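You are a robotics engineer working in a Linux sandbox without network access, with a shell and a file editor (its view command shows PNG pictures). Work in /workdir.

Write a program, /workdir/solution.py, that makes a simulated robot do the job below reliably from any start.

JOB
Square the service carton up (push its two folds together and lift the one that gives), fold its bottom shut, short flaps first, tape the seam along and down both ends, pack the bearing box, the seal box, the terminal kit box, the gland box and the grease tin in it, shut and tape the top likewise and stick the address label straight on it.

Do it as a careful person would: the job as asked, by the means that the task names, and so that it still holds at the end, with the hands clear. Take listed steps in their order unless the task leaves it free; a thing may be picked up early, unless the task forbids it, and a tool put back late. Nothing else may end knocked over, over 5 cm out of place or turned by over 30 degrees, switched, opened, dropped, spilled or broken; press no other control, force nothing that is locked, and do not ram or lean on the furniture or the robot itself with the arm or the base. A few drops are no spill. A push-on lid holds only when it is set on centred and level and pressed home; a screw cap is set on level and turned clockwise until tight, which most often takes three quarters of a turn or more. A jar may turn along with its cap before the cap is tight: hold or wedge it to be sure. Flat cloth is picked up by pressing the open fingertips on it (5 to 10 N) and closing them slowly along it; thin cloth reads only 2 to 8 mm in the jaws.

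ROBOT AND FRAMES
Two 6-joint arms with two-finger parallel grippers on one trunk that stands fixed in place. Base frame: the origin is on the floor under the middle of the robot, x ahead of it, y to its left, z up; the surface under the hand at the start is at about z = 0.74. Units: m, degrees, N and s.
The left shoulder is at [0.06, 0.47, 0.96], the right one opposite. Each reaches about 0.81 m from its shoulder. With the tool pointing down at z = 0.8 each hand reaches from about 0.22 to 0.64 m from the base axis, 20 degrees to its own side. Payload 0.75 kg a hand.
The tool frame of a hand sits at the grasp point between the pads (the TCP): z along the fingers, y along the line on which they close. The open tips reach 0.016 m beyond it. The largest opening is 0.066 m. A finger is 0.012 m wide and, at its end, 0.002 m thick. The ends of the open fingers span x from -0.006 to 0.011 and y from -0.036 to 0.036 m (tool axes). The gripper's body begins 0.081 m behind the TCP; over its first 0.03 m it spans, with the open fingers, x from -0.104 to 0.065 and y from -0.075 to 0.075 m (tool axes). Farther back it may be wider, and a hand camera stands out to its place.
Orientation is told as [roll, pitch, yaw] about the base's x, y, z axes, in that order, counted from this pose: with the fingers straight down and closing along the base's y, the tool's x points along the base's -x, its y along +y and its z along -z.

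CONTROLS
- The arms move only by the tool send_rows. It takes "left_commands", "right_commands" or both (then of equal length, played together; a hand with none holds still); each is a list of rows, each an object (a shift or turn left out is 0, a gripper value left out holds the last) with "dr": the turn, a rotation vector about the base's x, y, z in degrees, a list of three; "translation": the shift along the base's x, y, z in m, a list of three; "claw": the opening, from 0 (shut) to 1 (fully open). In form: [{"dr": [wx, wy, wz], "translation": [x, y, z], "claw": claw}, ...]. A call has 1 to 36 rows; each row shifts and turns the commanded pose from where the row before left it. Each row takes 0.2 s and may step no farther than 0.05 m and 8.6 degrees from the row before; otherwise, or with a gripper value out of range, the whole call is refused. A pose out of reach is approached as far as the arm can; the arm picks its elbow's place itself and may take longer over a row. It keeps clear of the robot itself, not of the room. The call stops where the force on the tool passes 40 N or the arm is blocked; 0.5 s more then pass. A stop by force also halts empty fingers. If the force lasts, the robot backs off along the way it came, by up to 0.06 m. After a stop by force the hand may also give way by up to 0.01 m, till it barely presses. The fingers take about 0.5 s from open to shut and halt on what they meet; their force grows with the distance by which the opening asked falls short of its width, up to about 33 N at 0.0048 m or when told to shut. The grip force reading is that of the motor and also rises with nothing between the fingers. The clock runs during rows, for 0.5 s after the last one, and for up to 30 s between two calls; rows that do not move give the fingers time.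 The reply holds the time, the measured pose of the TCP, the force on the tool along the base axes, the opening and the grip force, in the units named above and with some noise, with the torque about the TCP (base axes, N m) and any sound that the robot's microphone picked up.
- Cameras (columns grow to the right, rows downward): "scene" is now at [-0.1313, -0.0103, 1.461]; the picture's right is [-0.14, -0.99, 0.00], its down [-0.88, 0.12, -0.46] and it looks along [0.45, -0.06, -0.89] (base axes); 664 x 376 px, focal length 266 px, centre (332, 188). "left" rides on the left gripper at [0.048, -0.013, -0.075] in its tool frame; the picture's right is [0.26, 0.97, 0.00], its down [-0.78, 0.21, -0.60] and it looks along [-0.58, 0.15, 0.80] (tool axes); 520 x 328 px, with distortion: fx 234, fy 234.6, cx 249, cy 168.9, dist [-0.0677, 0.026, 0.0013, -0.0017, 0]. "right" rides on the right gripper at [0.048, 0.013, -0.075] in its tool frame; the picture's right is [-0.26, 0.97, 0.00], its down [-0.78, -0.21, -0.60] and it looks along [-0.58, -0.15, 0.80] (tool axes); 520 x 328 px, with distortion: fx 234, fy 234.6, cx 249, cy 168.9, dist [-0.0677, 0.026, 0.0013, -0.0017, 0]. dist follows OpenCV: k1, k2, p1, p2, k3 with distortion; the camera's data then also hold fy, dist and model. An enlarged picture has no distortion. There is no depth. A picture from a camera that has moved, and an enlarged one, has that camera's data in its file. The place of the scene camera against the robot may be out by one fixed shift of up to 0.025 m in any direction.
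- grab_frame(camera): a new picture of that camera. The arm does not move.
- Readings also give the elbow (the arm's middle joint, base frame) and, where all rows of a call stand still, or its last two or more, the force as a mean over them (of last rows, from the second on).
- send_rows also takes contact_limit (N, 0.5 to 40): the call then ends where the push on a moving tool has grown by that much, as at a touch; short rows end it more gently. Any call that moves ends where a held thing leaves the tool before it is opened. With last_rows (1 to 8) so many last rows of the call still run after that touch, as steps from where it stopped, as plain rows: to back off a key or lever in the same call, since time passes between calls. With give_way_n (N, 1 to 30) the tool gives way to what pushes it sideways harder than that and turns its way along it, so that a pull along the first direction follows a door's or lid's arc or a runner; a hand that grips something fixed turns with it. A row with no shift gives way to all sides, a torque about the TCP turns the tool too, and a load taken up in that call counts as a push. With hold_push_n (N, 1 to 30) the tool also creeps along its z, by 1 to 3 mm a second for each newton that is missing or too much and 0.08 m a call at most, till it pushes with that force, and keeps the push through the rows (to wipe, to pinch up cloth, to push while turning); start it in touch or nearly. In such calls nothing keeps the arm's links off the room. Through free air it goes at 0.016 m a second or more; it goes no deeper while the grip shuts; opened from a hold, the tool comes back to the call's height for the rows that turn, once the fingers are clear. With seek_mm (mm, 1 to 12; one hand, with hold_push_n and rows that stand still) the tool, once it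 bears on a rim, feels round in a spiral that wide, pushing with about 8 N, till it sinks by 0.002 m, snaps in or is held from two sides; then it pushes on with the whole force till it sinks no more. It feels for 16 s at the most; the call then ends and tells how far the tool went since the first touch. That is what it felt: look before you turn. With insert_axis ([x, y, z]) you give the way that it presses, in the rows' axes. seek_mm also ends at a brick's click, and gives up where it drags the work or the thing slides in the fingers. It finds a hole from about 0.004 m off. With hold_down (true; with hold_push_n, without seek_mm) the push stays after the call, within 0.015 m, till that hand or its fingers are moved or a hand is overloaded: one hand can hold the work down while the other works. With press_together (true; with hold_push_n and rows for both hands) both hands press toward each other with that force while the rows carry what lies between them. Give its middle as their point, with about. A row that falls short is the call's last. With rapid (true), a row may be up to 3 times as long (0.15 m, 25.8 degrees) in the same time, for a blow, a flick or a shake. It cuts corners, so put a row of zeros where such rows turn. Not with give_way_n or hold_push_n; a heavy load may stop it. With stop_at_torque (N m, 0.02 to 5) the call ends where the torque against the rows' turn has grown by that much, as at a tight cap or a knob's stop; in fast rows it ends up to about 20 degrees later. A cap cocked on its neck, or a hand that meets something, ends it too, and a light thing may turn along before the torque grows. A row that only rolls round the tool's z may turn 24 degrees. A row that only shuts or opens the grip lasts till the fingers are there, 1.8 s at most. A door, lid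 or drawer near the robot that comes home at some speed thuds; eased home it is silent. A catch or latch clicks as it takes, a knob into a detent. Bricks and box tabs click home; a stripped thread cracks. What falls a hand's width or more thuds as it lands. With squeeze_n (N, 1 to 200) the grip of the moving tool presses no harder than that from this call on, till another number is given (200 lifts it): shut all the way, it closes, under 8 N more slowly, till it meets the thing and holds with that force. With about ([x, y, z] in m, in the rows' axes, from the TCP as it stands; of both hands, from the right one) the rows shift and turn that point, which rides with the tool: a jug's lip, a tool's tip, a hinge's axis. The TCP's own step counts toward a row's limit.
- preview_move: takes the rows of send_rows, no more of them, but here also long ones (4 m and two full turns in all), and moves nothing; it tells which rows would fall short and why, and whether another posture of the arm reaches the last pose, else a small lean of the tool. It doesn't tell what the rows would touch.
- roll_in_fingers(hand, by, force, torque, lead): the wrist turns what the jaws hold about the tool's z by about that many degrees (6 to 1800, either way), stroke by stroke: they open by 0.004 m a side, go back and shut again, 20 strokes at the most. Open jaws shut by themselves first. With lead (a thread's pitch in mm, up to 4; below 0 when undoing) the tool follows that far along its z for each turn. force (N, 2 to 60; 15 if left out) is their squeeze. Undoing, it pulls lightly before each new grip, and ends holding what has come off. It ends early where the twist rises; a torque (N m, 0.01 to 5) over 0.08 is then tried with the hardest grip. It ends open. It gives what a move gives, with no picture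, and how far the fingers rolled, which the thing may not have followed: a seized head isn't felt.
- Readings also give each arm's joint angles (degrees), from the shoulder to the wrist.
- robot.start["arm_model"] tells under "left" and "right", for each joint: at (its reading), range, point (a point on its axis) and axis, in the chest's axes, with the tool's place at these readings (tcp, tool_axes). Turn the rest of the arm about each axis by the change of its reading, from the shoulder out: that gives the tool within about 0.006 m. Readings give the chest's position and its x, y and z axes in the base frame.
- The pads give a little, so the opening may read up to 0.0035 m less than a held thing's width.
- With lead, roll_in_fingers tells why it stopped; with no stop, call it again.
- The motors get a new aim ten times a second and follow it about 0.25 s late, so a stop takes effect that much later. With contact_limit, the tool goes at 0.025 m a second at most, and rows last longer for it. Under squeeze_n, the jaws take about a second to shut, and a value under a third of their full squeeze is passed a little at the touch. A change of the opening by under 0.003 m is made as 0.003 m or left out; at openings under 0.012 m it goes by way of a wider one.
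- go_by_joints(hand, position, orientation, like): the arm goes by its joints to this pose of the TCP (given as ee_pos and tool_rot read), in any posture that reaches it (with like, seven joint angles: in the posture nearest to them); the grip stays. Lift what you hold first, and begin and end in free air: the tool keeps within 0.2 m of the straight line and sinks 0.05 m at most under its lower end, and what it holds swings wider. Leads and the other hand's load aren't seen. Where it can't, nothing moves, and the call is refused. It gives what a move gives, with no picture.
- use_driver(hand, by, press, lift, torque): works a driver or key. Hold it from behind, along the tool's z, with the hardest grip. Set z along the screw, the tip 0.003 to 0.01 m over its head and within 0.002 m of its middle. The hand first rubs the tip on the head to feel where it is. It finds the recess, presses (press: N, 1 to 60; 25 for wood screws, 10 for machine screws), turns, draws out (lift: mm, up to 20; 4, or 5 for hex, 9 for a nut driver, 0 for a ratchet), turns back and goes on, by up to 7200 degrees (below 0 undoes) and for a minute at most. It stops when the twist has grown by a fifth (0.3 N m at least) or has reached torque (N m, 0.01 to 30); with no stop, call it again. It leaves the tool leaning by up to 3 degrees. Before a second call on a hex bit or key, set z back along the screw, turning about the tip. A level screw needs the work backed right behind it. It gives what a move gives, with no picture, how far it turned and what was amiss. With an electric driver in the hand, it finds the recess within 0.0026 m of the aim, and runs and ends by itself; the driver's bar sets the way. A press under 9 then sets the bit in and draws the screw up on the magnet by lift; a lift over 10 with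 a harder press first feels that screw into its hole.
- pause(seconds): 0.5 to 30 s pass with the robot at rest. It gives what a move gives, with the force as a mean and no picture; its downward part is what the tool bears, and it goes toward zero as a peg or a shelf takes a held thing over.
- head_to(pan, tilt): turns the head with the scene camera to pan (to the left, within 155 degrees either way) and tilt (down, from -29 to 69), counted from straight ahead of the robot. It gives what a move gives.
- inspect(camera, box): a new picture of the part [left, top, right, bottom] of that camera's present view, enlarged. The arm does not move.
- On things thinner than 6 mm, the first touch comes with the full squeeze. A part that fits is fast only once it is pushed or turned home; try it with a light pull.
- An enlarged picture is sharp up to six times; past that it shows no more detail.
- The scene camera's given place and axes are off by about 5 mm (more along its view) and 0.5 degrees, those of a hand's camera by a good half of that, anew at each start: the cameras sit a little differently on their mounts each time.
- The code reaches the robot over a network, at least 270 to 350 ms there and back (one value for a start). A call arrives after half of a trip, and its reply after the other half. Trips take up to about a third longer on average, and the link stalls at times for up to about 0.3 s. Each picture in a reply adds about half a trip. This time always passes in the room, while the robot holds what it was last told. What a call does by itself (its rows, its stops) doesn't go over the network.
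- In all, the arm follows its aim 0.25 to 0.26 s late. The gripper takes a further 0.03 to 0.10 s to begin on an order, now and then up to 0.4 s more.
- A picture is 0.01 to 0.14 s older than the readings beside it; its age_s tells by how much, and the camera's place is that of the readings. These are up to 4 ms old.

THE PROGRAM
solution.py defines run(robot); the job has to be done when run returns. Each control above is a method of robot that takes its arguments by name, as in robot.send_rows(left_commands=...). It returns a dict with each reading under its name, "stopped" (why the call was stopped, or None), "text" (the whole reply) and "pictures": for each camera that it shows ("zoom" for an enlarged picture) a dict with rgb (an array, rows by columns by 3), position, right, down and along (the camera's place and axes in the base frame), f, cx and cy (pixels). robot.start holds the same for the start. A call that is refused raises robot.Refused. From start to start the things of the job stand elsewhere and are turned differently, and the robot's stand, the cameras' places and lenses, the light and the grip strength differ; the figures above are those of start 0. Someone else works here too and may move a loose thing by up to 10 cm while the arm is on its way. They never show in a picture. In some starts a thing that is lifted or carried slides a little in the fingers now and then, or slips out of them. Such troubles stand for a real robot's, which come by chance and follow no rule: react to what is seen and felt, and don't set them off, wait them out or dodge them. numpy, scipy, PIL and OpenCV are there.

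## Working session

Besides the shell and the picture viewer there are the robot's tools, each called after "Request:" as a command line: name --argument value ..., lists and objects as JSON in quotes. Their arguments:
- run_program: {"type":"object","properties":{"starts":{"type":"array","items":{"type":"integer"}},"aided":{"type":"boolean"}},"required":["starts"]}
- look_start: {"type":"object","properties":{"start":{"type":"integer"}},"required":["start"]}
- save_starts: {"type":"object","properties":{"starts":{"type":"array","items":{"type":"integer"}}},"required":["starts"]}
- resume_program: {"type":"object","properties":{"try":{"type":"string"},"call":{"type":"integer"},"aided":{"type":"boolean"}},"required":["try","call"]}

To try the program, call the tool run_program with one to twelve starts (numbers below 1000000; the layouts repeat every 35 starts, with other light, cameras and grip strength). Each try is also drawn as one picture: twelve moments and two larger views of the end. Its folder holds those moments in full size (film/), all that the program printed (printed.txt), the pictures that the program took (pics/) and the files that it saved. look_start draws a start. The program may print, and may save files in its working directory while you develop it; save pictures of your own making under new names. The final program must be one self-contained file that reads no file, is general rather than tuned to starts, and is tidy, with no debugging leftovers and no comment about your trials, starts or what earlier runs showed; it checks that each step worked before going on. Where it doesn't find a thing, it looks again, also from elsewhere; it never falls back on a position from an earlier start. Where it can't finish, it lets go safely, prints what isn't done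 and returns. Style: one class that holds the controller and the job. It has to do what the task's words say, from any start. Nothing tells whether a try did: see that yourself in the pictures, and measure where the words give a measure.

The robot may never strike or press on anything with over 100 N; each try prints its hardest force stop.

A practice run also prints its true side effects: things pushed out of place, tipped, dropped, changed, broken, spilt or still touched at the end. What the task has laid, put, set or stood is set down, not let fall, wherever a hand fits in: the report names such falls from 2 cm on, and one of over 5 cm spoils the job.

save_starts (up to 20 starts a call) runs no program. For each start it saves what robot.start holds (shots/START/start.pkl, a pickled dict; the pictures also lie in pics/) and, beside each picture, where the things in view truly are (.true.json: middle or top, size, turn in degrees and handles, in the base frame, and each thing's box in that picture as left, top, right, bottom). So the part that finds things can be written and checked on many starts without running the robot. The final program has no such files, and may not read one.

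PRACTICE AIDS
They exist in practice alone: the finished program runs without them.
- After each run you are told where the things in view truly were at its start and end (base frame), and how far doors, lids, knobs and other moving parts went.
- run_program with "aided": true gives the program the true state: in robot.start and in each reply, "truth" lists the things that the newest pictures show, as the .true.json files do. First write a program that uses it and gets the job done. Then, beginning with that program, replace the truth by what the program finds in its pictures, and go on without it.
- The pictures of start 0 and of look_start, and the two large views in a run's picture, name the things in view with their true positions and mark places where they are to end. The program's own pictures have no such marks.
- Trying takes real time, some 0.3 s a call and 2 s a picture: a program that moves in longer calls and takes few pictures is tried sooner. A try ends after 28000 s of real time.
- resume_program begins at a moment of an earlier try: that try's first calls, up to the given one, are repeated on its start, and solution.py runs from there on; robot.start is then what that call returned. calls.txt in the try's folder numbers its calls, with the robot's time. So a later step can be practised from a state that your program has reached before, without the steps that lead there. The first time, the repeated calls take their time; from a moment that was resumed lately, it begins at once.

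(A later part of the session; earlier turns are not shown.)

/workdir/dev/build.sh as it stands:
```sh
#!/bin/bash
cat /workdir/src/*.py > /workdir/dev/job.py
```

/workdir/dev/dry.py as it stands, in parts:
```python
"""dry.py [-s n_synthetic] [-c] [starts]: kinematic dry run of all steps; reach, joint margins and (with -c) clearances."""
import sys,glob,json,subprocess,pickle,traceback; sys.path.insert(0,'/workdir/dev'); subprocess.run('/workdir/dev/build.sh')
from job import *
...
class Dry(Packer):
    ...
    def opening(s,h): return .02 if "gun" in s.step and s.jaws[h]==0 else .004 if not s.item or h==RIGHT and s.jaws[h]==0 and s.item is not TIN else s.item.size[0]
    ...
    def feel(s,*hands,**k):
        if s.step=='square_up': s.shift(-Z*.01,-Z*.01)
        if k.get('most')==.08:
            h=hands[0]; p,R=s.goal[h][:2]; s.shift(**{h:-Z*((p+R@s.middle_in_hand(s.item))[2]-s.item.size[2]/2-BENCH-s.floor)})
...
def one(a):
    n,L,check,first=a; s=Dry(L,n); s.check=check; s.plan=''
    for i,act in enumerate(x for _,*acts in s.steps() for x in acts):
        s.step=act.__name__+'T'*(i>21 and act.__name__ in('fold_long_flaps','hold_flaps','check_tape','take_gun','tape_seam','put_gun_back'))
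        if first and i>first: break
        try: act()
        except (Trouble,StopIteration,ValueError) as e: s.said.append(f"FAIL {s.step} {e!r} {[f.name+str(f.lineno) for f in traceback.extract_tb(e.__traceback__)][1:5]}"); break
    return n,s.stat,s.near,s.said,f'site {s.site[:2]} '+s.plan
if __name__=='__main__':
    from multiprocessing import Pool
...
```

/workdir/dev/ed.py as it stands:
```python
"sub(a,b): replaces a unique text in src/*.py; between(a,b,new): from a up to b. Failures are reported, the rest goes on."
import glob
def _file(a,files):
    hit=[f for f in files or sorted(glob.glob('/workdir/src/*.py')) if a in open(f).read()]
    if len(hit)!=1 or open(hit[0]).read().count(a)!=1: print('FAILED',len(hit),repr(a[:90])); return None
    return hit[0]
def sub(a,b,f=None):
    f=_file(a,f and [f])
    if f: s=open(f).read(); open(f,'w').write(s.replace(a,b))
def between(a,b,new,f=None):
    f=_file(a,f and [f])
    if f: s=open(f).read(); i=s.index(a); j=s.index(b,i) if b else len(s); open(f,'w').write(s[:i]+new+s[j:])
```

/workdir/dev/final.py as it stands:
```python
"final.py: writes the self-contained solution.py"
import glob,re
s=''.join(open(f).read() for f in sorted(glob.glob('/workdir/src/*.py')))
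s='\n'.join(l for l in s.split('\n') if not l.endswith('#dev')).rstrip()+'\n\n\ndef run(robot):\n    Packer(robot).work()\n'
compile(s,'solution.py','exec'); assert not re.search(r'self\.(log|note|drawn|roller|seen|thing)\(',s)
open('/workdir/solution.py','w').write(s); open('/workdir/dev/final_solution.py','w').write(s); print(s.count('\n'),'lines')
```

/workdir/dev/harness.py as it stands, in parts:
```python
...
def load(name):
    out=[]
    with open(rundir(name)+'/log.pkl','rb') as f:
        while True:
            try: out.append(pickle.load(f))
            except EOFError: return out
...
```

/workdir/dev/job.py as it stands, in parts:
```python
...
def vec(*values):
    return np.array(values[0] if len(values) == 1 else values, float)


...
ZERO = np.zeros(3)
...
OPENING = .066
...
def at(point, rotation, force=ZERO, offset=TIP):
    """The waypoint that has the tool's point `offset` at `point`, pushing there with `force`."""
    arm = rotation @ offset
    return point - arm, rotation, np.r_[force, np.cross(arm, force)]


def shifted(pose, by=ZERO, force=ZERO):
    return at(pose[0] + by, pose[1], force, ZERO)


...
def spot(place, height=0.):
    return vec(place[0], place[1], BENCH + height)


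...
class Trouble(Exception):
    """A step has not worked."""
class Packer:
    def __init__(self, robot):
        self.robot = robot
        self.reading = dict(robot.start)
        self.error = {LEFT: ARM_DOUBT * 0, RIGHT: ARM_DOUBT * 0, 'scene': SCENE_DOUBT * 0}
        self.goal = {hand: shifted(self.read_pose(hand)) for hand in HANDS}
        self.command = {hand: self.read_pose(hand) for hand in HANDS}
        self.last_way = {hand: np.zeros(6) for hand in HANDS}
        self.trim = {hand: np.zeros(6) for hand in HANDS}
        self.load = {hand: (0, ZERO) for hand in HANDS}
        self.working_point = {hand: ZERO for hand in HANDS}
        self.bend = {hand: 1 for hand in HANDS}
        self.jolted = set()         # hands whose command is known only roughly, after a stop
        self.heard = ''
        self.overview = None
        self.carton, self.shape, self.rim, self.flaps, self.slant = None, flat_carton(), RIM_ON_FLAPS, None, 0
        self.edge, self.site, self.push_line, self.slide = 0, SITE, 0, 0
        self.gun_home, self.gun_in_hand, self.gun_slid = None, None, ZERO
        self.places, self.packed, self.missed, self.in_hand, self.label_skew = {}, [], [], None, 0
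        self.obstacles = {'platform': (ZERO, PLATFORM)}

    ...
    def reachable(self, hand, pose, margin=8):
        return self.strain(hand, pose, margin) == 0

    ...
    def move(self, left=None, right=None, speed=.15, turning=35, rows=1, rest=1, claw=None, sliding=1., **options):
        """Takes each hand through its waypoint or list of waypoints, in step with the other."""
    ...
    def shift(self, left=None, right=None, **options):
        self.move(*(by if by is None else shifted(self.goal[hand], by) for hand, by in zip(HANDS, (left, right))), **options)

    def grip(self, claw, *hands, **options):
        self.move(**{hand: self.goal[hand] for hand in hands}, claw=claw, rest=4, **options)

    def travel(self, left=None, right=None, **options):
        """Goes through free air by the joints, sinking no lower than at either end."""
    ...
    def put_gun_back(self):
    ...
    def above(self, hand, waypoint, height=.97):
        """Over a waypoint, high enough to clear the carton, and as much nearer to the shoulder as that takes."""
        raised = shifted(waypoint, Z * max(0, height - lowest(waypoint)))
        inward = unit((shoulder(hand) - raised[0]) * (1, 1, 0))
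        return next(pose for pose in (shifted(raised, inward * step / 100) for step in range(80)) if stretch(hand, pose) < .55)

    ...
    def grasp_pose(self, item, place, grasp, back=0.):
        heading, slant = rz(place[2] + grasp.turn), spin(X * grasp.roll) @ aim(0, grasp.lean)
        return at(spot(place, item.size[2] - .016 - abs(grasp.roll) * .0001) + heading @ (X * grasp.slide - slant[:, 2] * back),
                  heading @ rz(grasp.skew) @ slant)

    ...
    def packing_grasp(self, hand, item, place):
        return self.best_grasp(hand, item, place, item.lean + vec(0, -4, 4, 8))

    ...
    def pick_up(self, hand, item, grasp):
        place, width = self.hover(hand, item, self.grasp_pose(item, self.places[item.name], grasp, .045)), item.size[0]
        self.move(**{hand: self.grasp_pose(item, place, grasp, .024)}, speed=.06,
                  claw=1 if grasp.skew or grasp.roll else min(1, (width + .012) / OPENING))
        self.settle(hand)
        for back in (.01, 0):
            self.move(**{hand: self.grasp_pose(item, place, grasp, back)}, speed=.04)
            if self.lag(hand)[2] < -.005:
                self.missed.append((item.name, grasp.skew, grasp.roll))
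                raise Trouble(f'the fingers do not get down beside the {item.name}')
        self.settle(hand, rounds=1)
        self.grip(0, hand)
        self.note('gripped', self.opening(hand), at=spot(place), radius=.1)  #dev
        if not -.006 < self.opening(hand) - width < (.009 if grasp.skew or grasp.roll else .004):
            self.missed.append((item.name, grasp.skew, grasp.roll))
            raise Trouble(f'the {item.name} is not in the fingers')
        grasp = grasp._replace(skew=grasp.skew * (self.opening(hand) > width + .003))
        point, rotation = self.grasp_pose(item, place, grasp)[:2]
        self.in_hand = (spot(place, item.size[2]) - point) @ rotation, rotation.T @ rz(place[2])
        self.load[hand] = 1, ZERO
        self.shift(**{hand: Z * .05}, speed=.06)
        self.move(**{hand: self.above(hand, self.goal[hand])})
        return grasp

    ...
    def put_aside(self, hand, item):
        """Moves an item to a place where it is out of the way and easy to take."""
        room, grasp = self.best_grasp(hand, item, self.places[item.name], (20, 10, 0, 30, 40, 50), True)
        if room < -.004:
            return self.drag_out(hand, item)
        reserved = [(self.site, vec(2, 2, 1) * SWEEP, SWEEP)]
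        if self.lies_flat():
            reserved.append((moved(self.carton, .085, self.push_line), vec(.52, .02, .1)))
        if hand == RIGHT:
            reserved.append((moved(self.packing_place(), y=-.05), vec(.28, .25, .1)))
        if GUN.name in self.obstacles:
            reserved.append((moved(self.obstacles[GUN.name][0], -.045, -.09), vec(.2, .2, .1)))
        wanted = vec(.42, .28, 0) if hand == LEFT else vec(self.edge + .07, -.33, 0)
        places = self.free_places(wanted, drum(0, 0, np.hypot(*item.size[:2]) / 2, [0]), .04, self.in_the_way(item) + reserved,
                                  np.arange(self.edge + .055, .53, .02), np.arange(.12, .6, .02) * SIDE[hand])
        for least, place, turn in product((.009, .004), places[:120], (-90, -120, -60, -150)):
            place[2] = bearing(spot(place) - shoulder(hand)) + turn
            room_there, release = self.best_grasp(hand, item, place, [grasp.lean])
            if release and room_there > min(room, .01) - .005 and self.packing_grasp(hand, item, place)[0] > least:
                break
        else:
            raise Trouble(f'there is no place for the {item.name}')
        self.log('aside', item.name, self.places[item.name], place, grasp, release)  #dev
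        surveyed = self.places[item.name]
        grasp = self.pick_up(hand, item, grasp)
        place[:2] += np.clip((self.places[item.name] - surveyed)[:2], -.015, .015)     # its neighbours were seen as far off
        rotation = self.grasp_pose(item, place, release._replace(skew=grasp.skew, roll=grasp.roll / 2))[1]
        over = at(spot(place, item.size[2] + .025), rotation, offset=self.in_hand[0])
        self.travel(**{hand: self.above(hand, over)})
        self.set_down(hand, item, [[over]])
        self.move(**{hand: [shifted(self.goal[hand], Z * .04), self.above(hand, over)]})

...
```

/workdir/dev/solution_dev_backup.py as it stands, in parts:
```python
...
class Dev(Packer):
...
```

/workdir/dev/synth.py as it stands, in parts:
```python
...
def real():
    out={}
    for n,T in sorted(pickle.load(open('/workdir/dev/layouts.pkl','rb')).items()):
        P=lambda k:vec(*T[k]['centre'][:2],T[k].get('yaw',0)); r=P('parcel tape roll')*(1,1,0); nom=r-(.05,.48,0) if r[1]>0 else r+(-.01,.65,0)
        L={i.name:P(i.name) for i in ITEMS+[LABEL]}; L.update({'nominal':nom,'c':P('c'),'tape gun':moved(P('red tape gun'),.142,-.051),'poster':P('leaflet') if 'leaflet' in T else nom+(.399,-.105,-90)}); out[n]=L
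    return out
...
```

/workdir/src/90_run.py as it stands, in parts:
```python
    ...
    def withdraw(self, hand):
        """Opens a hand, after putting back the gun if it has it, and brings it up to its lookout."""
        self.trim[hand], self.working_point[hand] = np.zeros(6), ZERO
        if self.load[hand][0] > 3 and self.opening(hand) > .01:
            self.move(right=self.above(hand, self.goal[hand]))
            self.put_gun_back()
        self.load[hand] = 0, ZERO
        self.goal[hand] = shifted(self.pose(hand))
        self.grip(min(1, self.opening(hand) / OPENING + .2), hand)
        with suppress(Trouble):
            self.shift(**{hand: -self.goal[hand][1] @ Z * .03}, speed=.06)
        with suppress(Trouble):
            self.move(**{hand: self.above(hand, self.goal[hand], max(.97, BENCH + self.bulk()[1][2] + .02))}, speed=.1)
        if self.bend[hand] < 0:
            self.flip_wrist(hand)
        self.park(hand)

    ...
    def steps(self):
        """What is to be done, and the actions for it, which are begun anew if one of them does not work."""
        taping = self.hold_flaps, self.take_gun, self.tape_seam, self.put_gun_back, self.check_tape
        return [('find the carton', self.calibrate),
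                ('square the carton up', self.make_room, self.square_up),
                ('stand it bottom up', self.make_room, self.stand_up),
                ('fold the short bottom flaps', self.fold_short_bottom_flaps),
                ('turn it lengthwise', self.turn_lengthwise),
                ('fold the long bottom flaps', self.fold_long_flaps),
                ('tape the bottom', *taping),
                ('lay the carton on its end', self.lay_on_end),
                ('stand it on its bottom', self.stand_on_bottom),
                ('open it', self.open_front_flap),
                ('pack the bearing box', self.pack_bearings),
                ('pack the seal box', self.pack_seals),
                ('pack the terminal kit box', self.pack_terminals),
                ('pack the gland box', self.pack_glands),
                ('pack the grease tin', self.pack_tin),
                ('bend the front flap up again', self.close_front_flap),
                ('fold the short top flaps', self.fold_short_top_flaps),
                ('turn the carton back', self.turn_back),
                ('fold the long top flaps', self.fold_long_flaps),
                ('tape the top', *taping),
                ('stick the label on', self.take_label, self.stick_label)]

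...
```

```bash
cd /workdir && grep -n "def withdraw" -A20 src/90_run.py | head -24; PYTHONPATH=dev python3 - <<'E'
from ed import *
sub('''            if release and room_there > min(room, .01) - .005 and self.packing_grasp(hand, item, place)[0] > least:
                break
''','''            if (release and room_there > min(room, .01) - .005 and self.reachable(hand, releasing(), 12)
                    and self.packing_grasp(hand, item, place)[0] > least):
                break
''')
sub('''        """Moves an item to a place where it is out of the way and easy to take."""
''','''        """Moves an item to a place where it is out of the way and easy to take."""
        def releasing():
            return self.grasp_pose(item, place, release._replace(skew=grasp.skew, roll=grasp.roll / 2))

''')
sub('''        rotation = self.grasp_pose(item, place, release._replace(skew=grasp.skew, roll=grasp.roll / 2))[1]
        over = at(spot(place, item.size[2] + .025), rotation, offset=self.in_hand[0])
''','''        over = at(spot(place, item.size[2] + .025), releasing()[1], offset=self.in_hand[0])
''')
sub('''        self.load[hand] = 1, ZERO
        self.shift(**{hand: Z * .05}, speed=.06)
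''','''        self.load[hand], self.picked_at[hand] = (1, ZERO), self.goal[hand]
        self.shift(**{hand: Z * .05}, speed=.06)
''')
sub('''        self.load[hand] = 0, ZERO
        self.grip(min(1, (item.size[0] + .01) / OPENING), hand)
''','''        self.load[hand], self.picked_at[hand] = (0, ZERO), None
        self.grip(min(1, (item.size[0] + .01) / OPENING), hand)

    def put_item_back(self, hand):
        self.move(**{hand: [shifted(self.goal[hand], Z * .03), self.above(hand, self.goal[hand])]}, speed=.08)
        self.travel(**{hand: self.above(hand, self.picked_at[hand])})
        self.move(**{hand: [shifted(self.picked_at[hand], Z * up) for up in (.05, .015)]}, speed=.08)
        self.feel(hand)
''')
sub('''        self.bend = {hand: 1 for hand in HANDS}
''','''        self.bend = {hand: 1 for hand in HANDS}
        self.picked_at = {hand: None for hand in HANDS}
''')
sub('''after putting back the gun if it has it, and''','''after putting back what it holds, and''')
sub('''            self.put_gun_back()
        self.load[hand] = 0, ZERO
''','''            self.put_gun_back()
        if self.picked_at[hand] and self.opening(hand) > .03:
            with suppress(Trouble):
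                self.put_item_back(hand)
        self.load[hand], self.picked_at[hand] = (0, ZERO), None
''')
E
cat > /tmp/g1.py <<'E'
import sys; sys.path.insert(0,'/workdir/dev')
from dry import *
from multiprocessing import Pool
def f(a):
    x,y,yaw=a; L=dict(synth.real()[25]); L['terminal kit box']=vec(x,y,yaw); L['c']=vec(.33,.02,-90)
    n,stat,near,said,plan=one((0,L,True,19))
    return a,[s.replace('terminal kit box','T')[:110] for s in said if 'terminal' in s or 'FAIL' in s or 'TROUBLE' in s],{k:round(v*1e3) for k,v in near.items() if v<.002}
if __name__=='__main__':
    for r in Pool(2).imap(f,[(x,y,yaw) for x in (.54,.6) for y in (.03,-.03,-.09,-.15) for yaw in (0,60)]): print(*r)
E
time python3 /tmp/g1.py
```

```text
4:    def withdraw(self, hand):
5-        """Opens a hand, after putting back the gun if it has it, and brings it up to its lookout."""
6-        self.trim[hand], self.working_point[hand] = np.zeros(6), ZERO
7-        if self.load[hand][0] > 3 and self.opening(hand) > .01:
8-            self.move(right=self.above(hand, self.goal[hand]))
9-            self.put_gun_back()
10-        self.load[hand] = 0, ZERO
11-        self.goal[hand] = shifted(self.pose(hand))
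12-        self.grip(min(1, self.opening(hand) / OPENING + .2), hand)
13-        with suppress(Trouble):
14-            self.shift(**{hand: -self.goal[hand][1] @ Z * .03}, speed=.06)
15-        with suppress(Trouble):
16-            self.move(**{hand: self.above(hand, self.goal[hand], max(.97, BENCH + self.bulk()[1][2] + .02))}, speed=.1)
17-        if self.bend[hand] < 0:
18-            self.flip_wrist(hand)
19-        self.park(hand)
20-
21-    def recover(self):
22-        for hand in HANDS:
23-            self.withdraw(hand)
24-        if self.carton is not None:
(0.54, 0.03, 0) ['make_room: aside T [0.54 0.03]->[0.357 0.3  ]'] {}
(0.54, 0.03, 60) ['make_room: aside T [0.54 0.03]->[0.357 0.3  ]'] {}
(0.54, -0.03, 0) ['make_room: aside T [ 0.54 -0.03]->[0.457 0.42 ]'] {}
(0.54, -0.03, 60) ['make_room: aside T [ 0.54 -0.03]->[0.357 0.3  ]'] {}
(0.54, -0.09, 0) ['make_room: drag out T [ 0.54 -0.09  0.  ] by [-0.031 -0.026] [-49.399  55.   ] -0.008 -0.074', "FAIL make_room Trouble('the hand cannot get at the T') ['make_room1030', 'put_aside1764', 'drag_out1748']"] {}
(0.54, -0.09, 60) ['make_room: drag out T [ 0.54 -0.09 60.  ] by [-0.031 -0.026] [-49.399  55.   ] -0.008 -0.074', "FAIL make_room Trouble('the hand cannot get at the T') ['make_room1030', 'put_aside1764', 'drag_out1748']"] {}
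(0.54, -0.15, 0) ['pack_terminals: drag out T [ 0.54 -0.15  0.  ] by [0.028 0.158] [-52.253  65.   ] -0.280 -0.530', "('TROUBLE in fetch', Trouble('the hand cannot get at the T'))", 'pack_terminals: drag out T [ 0.54 -0.15  0.  ] by [0.028 0.158] [-52.253  65.   ] -0.280 -0.530', "('TROUBLE in fetch', Trouble('the hand cannot get at the T'))", 'pack_terminals: drag out T [ 0.54 -0.15  0.  ] by [0.028 0.158] [-52.253  65.   ] -0.280 -0.530', "('TROUBLE in fetch', Trouble('the hand cannot get at the T'))", 'pack_terminals: drag out T [ 0.54 -0.15  0.  ] by [0.028 0.158] [-52.253  65.   ] -0.280 -0.530', "('TROUBLE in fetch', Trouble('the hand cannot get at the T'))", 'pack_terminals: drag out T [ 0.54 -0.15  0.  ] by [0.028 0.158] [-52.253  65.   ] -0.280 -0.530', "('TROUBLE in fetch', Trouble('the hand cannot get at the T'))", 'pack_terminals: drag out T [ 0.54 -0.15  0.  ] by [0.028 0.158] [-52.253  65.   ] -0.280 -0.530', "('TROUBLE in fetch', Trouble('the hand cannot get at the T'))", 'pack_terminals: drag out T [ 0.54 -0.15  0.  ] by [0.028 0.158] [-52.253  65.   ] -0.280 -0.530', "('TROUBLE in fetch', Trouble('the hand cannot get at the T'))", "FAIL pack_terminals Trouble('the T cannot be picked up') ['pack_terminals1878', 'pack1828', 'fetch1809']"] {}
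(0.54, -0.15, 60) ['pack_terminals: drag out T [ 0.54 -0.15 60.  ] by [0.028 0.158] [-52.253  65.   ] -0.280 -0.530', "('TROUBLE in fetch', Trouble('the hand cannot get at the T'))", 'pack_terminals: drag out T [ 0.54 -0.15 60.  ] by [0.028 0.158] [-52.253  65.   ] -0.280 -0.530', "('TROUBLE in fetch', Trouble('the hand cannot get at the T'))", 'pack_terminals: drag out T [ 0.54 -0.15 60.  ] by [0.028 0.158] [-52.253  65.   ] -0.280 -0.530', "('TROUBLE in fetch', Trouble('the hand cannot get at the T'))", 'pack_terminals: drag out T [ 0.54 -0.15 60.  ] by [0.028 0.158] [-52.253  65.   ] -0.280 -0.530', "('TROUBLE in fetch', Trouble('the hand cannot get at the T'))", 'pack_terminals: drag out T [ 0.54 -0.15 60.  ] by [0.028 0.158] [-52.253  65.   ] -0.280 -0.530', "('TROUBLE in fetch', Trouble('the hand cannot get at the T'))", 'pack_terminals: drag out T [ 0.54 -0.15 60.  ] by [0.028 0.158] [-52.253  65.   ] -0.280 -0.530', "('TROUBLE in fetch', Trouble('the hand cannot get at the T'))", 'pack_terminals: drag out T [ 0.54 -0.15 60.  ] by [0.028 0.158] [-52.253  65.   ] -0.280 -0.530', "('TROUBLE in fetch', Trouble('the hand cannot get at the T'))", "FAIL pack_terminals Trouble('the T cannot be picked up') ['pack_terminals1878', 'pack1828', 'fetch1809']"] {}
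(0.6, 0.03, 0) ['pack_terminals: drag out T [0.6  0.03 0.  ] by [-0.054  0.045] [-59.174  45.   ] 0.010 0.024', 'pack_terminals: aside T [0.546 0.075]->[0.337 0.26 ]'] {}
(0.6, 0.03, 60) ['pack_terminals: aside T [0.6  0.03]->[0.337 0.26 ]'] {}
(0.6, -0.03, 0) ['pack_terminals: drag out T [ 0.6  -0.03  0.  ] by [-0.065  0.113] [-62.797  60.   ] -0.039 0.021', "('TROUBLE in fetch', Trouble('the hand cannot get at the T'))", 'pack_terminals: drag out T [ 0.6  -0.03  0.  ] by [-0.065  0.113] [-62.797  60.   ] -0.039 0.021', "('TROUBLE in fetch', Trouble('the hand cannot get at the T'))", 'pack_terminals: drag out T [ 0.6  -0.03  0.  ] by [-0.065  0.113] [-62.797  60.   ] -0.039 0.021', "('TROUBLE in fetch', Trouble('the hand cannot get at the T'))", 'pack_terminals: drag out T [ 0.6  -0.03  0.  ] by [-0.065  0.113] [-62.797  60.   ] -0.039 0.021', "('TROUBLE in fetch', Trouble('the hand cannot get at the T'))", 'pack_terminals: drag out T [ 0.6  -0.03  0.  ] by [-0.065  0.113] [-62.797  60.   ] -0.039 0.021', "('TROUBLE in fetch', Trouble('the hand cannot get at the T'))", 'pack_terminals: drag out T [ 0.6  -0.03  0.  ] by [-0.065  0.113] [-62.797  60.   ] -0.039 0.021', "('TROUBLE in fetch', Trouble('the hand cannot get at the T'))", 'pack_terminals: drag out T [ 0.6  -0.03  0.  ] by [-0.065  0.113] [-62.797  60.   ] -0.039 0.021', "('TROUBLE in fetch', Trouble('the hand cannot get at the T'))", "FAIL pack_terminals Trouble('the T cannot be picked up') ['pack_terminals1878', 'pack1828', 'fetch1809']"] {}
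(0.6, -0.03, 60) ['pack_terminals: drag out T [ 0.6  -0.03 60.  ] by [-0.065  0.113] [-62.797  60.   ] -0.039 -0.011', "('TROUBLE in fetch', Trouble('the hand cannot get at the T'))", 'pack_terminals: drag out T [ 0.6  -0.03 60.  ] by [-0.065  0.113] [-62.797  60.   ] -0.039 -0.011', "('TROUBLE in fetch', Trouble('the hand cannot get at the T'))", 'pack_terminals: drag out T [ 0.6  -0.03 60.  ] by [-0.065  0.113] [-62.797  60.   ] -0.039 -0.011', "('TROUBLE in fetch', Trouble('the hand cannot get at the T'))", 'pack_terminals: drag out T [ 0.6  -0.03 60.  ] by [-0.065  0.113] [-62.797  60.   ] -0.039 -0.011', "('TROUBLE in fetch', Trouble('the hand cannot get at the T'))", 'pack_terminals: drag out T [ 0.6  -0.03 60.  ] by [-0.065  0.113] [-62.797  60.   ] -0.039 -0.011', "('TROUBLE in fetch', Trouble('the hand cannot get at the T'))", 'pack_terminals: drag out T [ 0.6  -0.03 60.  ] by [-0.065  0.113] [-62.797  60.   ] -0.039 -0.011', "('TROUBLE in fetch', Trouble('the hand cannot get at the T'))", 'pack_terminals: drag out T [ 0.6  -0.03 60.  ] by [-0.065  0.113] [-62.797  60.   ] -0.039 -0.011', "('TROUBLE in fetch', Trouble('the hand cannot get at the T'))", "FAIL pack_terminals Trouble('the T cannot be picked up') ['pack_terminals1878', 'pack1828', 'fetch1809']"] {}
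(0.6, -0.09, 0) ['pack_terminals: drag out T [ 0.6  -0.09  0.  ] by [-0.028  0.158] [-46.042  65.   ] -0.198 -0.323', "('TROUBLE in fetch', Trouble('the hand cannot get at the T'))", 'pack_terminals: drag out T [ 0.6  -0.09  0.  ] by [-0.028  0.158] [-46.042  65.   ] -0.198 -0.323', "('TROUBLE in fetch', Trouble('the hand cannot get at the T'))", 'pack_terminals: drag out T [ 0.6  -0.09  0.  ] by [-0.028  0.158] [-46.042  65.   ] -0.198 -0.323', "('TROUBLE in fetch', Trouble('the hand cannot get at the T'))", 'pack_terminals: drag out T [ 0.6  -0.09  0.  ] by [-0.028  0.158] [-46.042  65.   ] -0.198 -0.323', "('TROUBLE in fetch', Trouble('the hand cannot get at the T'))", 'pack_terminals: drag out T [ 0.6  -0.09  0.  ] by [-0.028  0.158] [-46.042  65.   ] -0.198 -0.323', "('TROUBLE in fetch', Trouble('the hand cannot get at the T'))", 'pack_terminals: drag out T [ 0.6  -0.09  0.  ] by [-0.028  0.158] [-46.042  65.   ] -0.198 -0.323', "('TROUBLE in fetch', Trouble('the hand cannot get at the T'))", 'pack_terminals: drag out T [ 0.6  -0.09  0.  ] by [-0.028  0.158] [-46.042  65.   ] -0.198 -0.323', "('TROUBLE in fetch', Trouble('the hand cannot get at the T'))", "FAIL pack_terminals Trouble('the T cannot be picked up') ['pack_terminals1878', 'pack1828', 'fetch1809']"] {}
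(0.6, -0.09, 60) ['pack_terminals: drag out T [ 0.6  -0.09 60.  ] by [-0.028  0.158] [-46.042  65.   ] -0.198 -0.288', "('TROUBLE in fetch', Trouble('the hand cannot get at the T'))", 'pack_terminals: drag out T [ 0.6  -0.09 60.  ] by [-0.028  0.158] [-46.042  65.   ] -0.198 -0.288', "('TROUBLE in fetch', Trouble('the hand cannot get at the T'))", 'pack_terminals: drag out T [ 0.6  -0.09 60.  ] by [-0.028  0.158] [-46.042  65.   ] -0.198 -0.288', "('TROUBLE in fetch', Trouble('the hand cannot get at the T'))", 'pack_terminals: drag out T [ 0.6  -0.09 60.  ] by [-0.028  0.158] [-46.042  65.   ] -0.198 -0.288', "('TROUBLE in fetch', Trouble('the hand cannot get at the T'))", 'pack_terminals: drag out T [ 0.6  -0.09 60.  ] by [-0.028  0.158] [-46.042  65.   ] -0.198 -0.288', "('TROUBLE in fetch', Trouble('the hand cannot get at the T'))", 'pack_terminals: drag out T [ 0.6  -0.09 60.  ] by [-0.028  0.158] [-46.042  65.   ] -0.198 -0.288', "('TROUBLE in fetch', Trouble('the hand cannot get at the T'))", 'pack_terminals: drag out T [ 0.6  -0.09 60.  ] by [-0.028  0.158] [-46.042  65.   ] -0.198 -0.288', "('TROUBLE in fetch', Trouble('the hand cannot get at the T'))", "FAIL pack_terminals Trouble('the T cannot be picked up') ['pack_terminals1878', 'pack1828', 'fetch1809']"]Trying to pick up the terminal kit box: the hand cannot get at the terminal kit box.
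Trying to pick up the terminal kit box: the hand cannot get at the terminal kit box.
Trying to pick up the terminal kit box: the hand cannot get at the terminal kit box.
Trying to pick up the terminal kit box: the hand cannot get at the terminal kit box.
Trying to pick up the terminal kit box: the hand cannot get at the terminal kit box.
Trying to pick up the terminal kit box: the hand cannot get at the terminal kit box.
Trying to pick up the terminal kit box: the hand cannot get at the terminal kit box.
Trying to pick up the terminal kit box: the hand cannot get at the terminal kit box.
Trying to pick up the terminal kit box: the hand cannot get at the terminal kit box.
Trying to pick up the terminal kit box: the hand cannot get at the terminal kit box.
Trying to pick up the terminal kit box: the hand cannot get at the terminal kit box.
Trying to pick up the terminal kit box: the hand cannot get at the terminal kit box.
Trying to pick up the terminal kit box: the hand cannot get at the terminal kit box.
Trying to pick up the terminal kit box: the hand cannot get at the terminal kit box.
Trying to pick up the terminal kit box: the hand cannot get at the terminal kit box.
Trying to pick up the terminal kit box: the hand cannot get at the terminal kit box.
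Trying to pick up the terminal kit box: the hand cannot get at the terminal kit box.
Trying to pick up the terminal kit box: the hand cannot get at the terminal kit box.
Trying to pick up the terminal kit box: the hand cannot get at the terminal kit box.
Trying to pick up the terminal kit box: the hand cannot get at the terminal kit box.
Trying to pick up the terminal kit box: the hand cannot get at the terminal kit box.
Trying to pick up the terminal kit box: the hand cannot get at the terminal kit box.
Trying to pick up the terminal kit box: the hand cannot get at the terminal kit box.
Trying to pick up the terminal kit box: the hand cannot get at the terminal kit box.
Trying to pick up the terminal kit box: the hand cannot get at the terminal kit box.
Trying to pick up the terminal kit box: the hand cannot get at the terminal kit box.
Trying to pick up the terminal kit box: the hand cannot get at the terminal kit box.
Trying to pick up the terminal kit box: the hand cannot get at the terminal kit box.
 {}
(0.6, -0.15, 0) ['pack_terminals: drag out T [ 0.6  -0.15  0.  ] by [0.028 0.158] [-68.945  65.   ] -1.107 -3.277', "('TROUBLE in fetch', Trouble('the hand cannot get at the T'))", 'pack_terminals: drag out T [ 0.6  -0.15  0.  ] by [0.028 0.158] [-68.945  65.   ] -1.107 -3.277', "('TROUBLE in fetch', Trouble('the hand cannot get at the T'))", 'pack_terminals: drag out T [ 0.6  -0.15  0.  ] by [0.028 0.158] [-68.945  65.   ] -1.107 -3.277', "('TROUBLE in fetch', Trouble('the hand cannot get at the T'))", 'pack_terminals: drag out T [ 0.6  -0.15  0.  ] by [0.028 0.158] [-68.945  65.   ] -1.107 -3.277', "('TROUBLE in fetch', Trouble('the hand cannot get at the T'))", 'pack_terminals: drag out T [ 0.6  -0.15  0.  ] by [0.028 0.158] [-68.945  65.   ] -1.107 -3.277', "('TROUBLE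 in fetch', Trouble('the hand cannot get at the T'))", 'pack_terminals: drag out T [ 0.6  -0.15  0.  ] by [0.028 0.158] [-68.945  65.   ] -1.107 -3.277', "('TROUBLE in fetch', Trouble('the hand cannot get at the T'))", 'pack_terminals: drag out T [ 0.6  -0.15  0.  ] by [0.028 0.158] [-68.945  65.   ] -1.107 -3.277', "('TROUBLE in fetch', Trouble('the hand cannot get at the T'))", "FAIL pack_terminals Trouble('the T cannot be picked up') ['pack_terminals1878', 'pack1828', 'fetch1809']"] {}
(0.6, -0.15, 60) ['pack_terminals: drag out T [ 0.6  -0.15 60.  ] by [0.028 0.158] [-68.945  65.   ] -1.107 -3.277', "('TROUBLE in fetch', Trouble('the hand cannot get at the T'))", 'pack_terminals: drag out T [ 0.6  -0.15 60.  ] by [0.028 0.158] [-68.945  65.   ] -1.107 -3.277', "('TROUBLE in fetch', Trouble('the hand cannot get at the T'))", 'pack_terminals: drag out T [ 0.6  -0.15 60.  ] by [0.028 0.158] [-68.945  65.   ] -1.107 -3.277', "('TROUBLE in fetch', Trouble('the hand cannot get at the T'))", 'pack_terminals: drag out T [ 0.6  -0.15 60.  ] by [0.028 0.158] [-68.945  65.   ] -1.107 -3.277', "('TROUBLE in fetch', Trouble('the hand cannot get at the T'))", 'pack_terminals: drag out T [ 0.6  -0.15 60.  ] by [0.028 0.158] [-68.945  65.   ] -1.107 -3.277', "('TROUBLE in fetch', Trouble('the hand cannot get at the T'))", 'pack_terminals: drag out T [ 0.6  -0.15 60.  ] by [0.028 0.158] [-68.945  65.   ] -1.107 -3.277', "('TROUBLE in fetch', Trouble('the hand cannot get at the T'))", 'pack_terminals: drag out T [ 0.6  -0.15 60.  ] by [0.028 0.158] [-68.945  65.   ] -1.107 -3.277', "('TROUBLE in fetch', Trouble('the hand cannot get at the T'))", "FAIL pack_terminals Trouble('the T cannot be picked up') ['pack_terminals1878', 'pack1828', 'fetch1809']"] {}
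real	1m36.662s
user	3m4.485s
sys	0m0.264s
```

```bash
cd /workdir && cat > /tmp/x_fault.py <<'E'

_sd=Packer.set_down
def _set_down(s,hand,item,routes,floor=0.,slide=0.):
    if floor and item.name not in Dev.__dict__.get('faulted',()):
        Dev.faulted=Dev.__dict__.get('faulted',())+(item.name,); s.move(**{hand:routes[0]},speed=.08); raise Trouble('forced')
    return _sd(s,hand,item,routes,floor,slide)
Dev.set_down=_set_down; Dev.tries=3
E
python3 dev/go.py 120 19 668 -l 20 -x /tmp/x_fault.py
```

```text
resume 120_start25 668
```

Request:
resume_program --try "120_start25" --call 668 --aided true

```text
start 25: the program ran to its end; ended at 1655 s after 196 calls; force stops 1, the hardest at 40 N; side effects: none; picture: runs/121_start25/film.png
truly, at the start (base frame, m): bearing box middle [0.378, 0.214, 0.757], turned -71.0 degrees; service carton inside top [0.274, 0.006, 0.828], turned -73.0 degrees; seal box middle [0.271, 0.331, 0.752], turned -99.0 degrees; terminal kit box middle [0.552, 0.015, 0.758], turned -1.0 degrees; gland box middle [0.451, 0.311, 0.756], turned -73.0 degrees; grease tin middle [0.261, -0.359, 0.758], turned -73.0 degrees; address label middle [0.555, 0.289, 0.815], turned -75.0 degrees; service carton back wall middle [0.367, -0.143, 0.752], turned to 178.0 degrees (shut 90.0, open 0.0); service carton back bottom flap middle [0.277, -0.17, 0.752], turned to 0.0 degrees (shut 90.0, open 0.0); service carton back top flap middle [0.456, -0.115, 0.752], turned to 0.0 degrees (shut 90.0, open 0.0); service carton left wall middle [0.306, 0.053, 0.749], turned to 2.0 degrees (shut 90.0, open 0.0); service carton front bottom flap middle [0.227, -0.008, 0.742], turned to 0.0 degrees (shut 90.0, open 0.0);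 service carton front top flap middle [0.406, 0.048, 0.742], turned to 0.0 degrees (shut 90.0, open 0.0); service carton left bottom flap middle [0.22, 0.027, 0.749], turned to 0.0 degrees (shut 90.0, open 0.0); service carton left top flap middle [0.392, 0.08, 0.749], turned to 0.0 degrees (shut 90.0, open 0.0); label feeder middle [0.58, 0.296, 0.777], turned -75.0 degrees
truly, at the end (base frame, m): service carton middle [0.39, -0.09, 0.795], turned -155.0 degrees; bearing box middle [0.384, 0.039, 0.765], turned -66.0 degrees; service carton inside top [0.353, -0.012, 0.749], turned -155.0 degrees; seal box middle [0.285, -0.089, 0.761], turned -145.0 degrees; terminal kit box middle [0.344, -0.06, 0.766], turned 28.0 degrees; gland box middle [0.405, -0.028, 0.765], turned -154.0 degrees; grease tin middle [0.316, 0.013, 0.764], turned -49.0 degrees; address label middle [0.555, 0.289, 0.815], turned -75.0 degrees; service carton back top flap middle [0.307, 0.071, 0.886], turned to -8.0 degrees (shut 90.0, open 0.0); service carton right top flap middle [0.239, -0.063, 0.884], turned to 0.0 degrees (shut 90.0, open 0.0); service carton left top flap middle [0.459, 0.041, 0.884], turned to -0.0 degrees (shut 90.0, open 0.0); service carton front top flap middle [0.401, -0.115, 0.879], turned to -42.1 degrees (shut 90.0, open 0.0); service carton back wall middle [0.31, 0.064, 0.792], turned to 92.3 degrees (shut 90.0, open 0.0); service carton right wall middle [0.24, -0.065, 0.794], turned to 87.7 degrees (shut 90.0, open 0.0); service carton back bottom flap middle [0.329, 0.024, 0.742], turned to 89.0 degrees (shut 90.0, open 0.0); service carton left wall middle [0.46, 0.039, 0.794], turned to 87.7 degrees (shut 90.0, open 0.0)
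truly, parts that move: service carton back wall turns from 90 (shut) to 0 (open) degrees: 178 at the start, 45 to 178 on the way, 92.3 at the end; service carton back bottom flap turns from 90 (shut) to 0 (open) degrees: 0 at the start, 0 to 90.3 on the way, 89 at the end; service carton back top flap turns from 90 (shut) to 0 (open) degrees: 0 at the start, -29.1 to 3.7 on the way, -8 at the end; service carton left wall turns from 90 (shut) to 0 (open) degrees: 2 at the start, 2 to 135 on the way, 87.7 at the end; service carton front bottom flap turns from 90 (shut) to 0 (open) degrees: 0 at the start, -0.5 to 90.3 on the way, 89 at the end; service carton front top flap turns from 90 (shut) to 0 (open) degrees: 0 at the start, -73.1 to 4.3 on the way, -42.1 at the end; service carton left bottom flap turns from 90 (shut) to 0 (open) degrees: 0 at the start, -40.1 to 151.2 on the way, 89.7 at the end; service carton left top flap turns from 90 (shut) to 0 (open) degrees: 0 at the start, -0.1 to 0 on the way, -0 at the end
TROUBLE 19 pack_glands forced
TROUBLE 20 pack_tin forced
END 21
```

```bash
cd /workdir && python3 dev/final.py && python3 -m py_compile solution.py && cp solution.py dev/final_v2.py && diff dev/final_v1.py solution.py | grep -c '^[<>]'; grep -nE "#dev|\.log\(|\.note\(|self\.seen" solution.py
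```

```text
2028 lines
73
```

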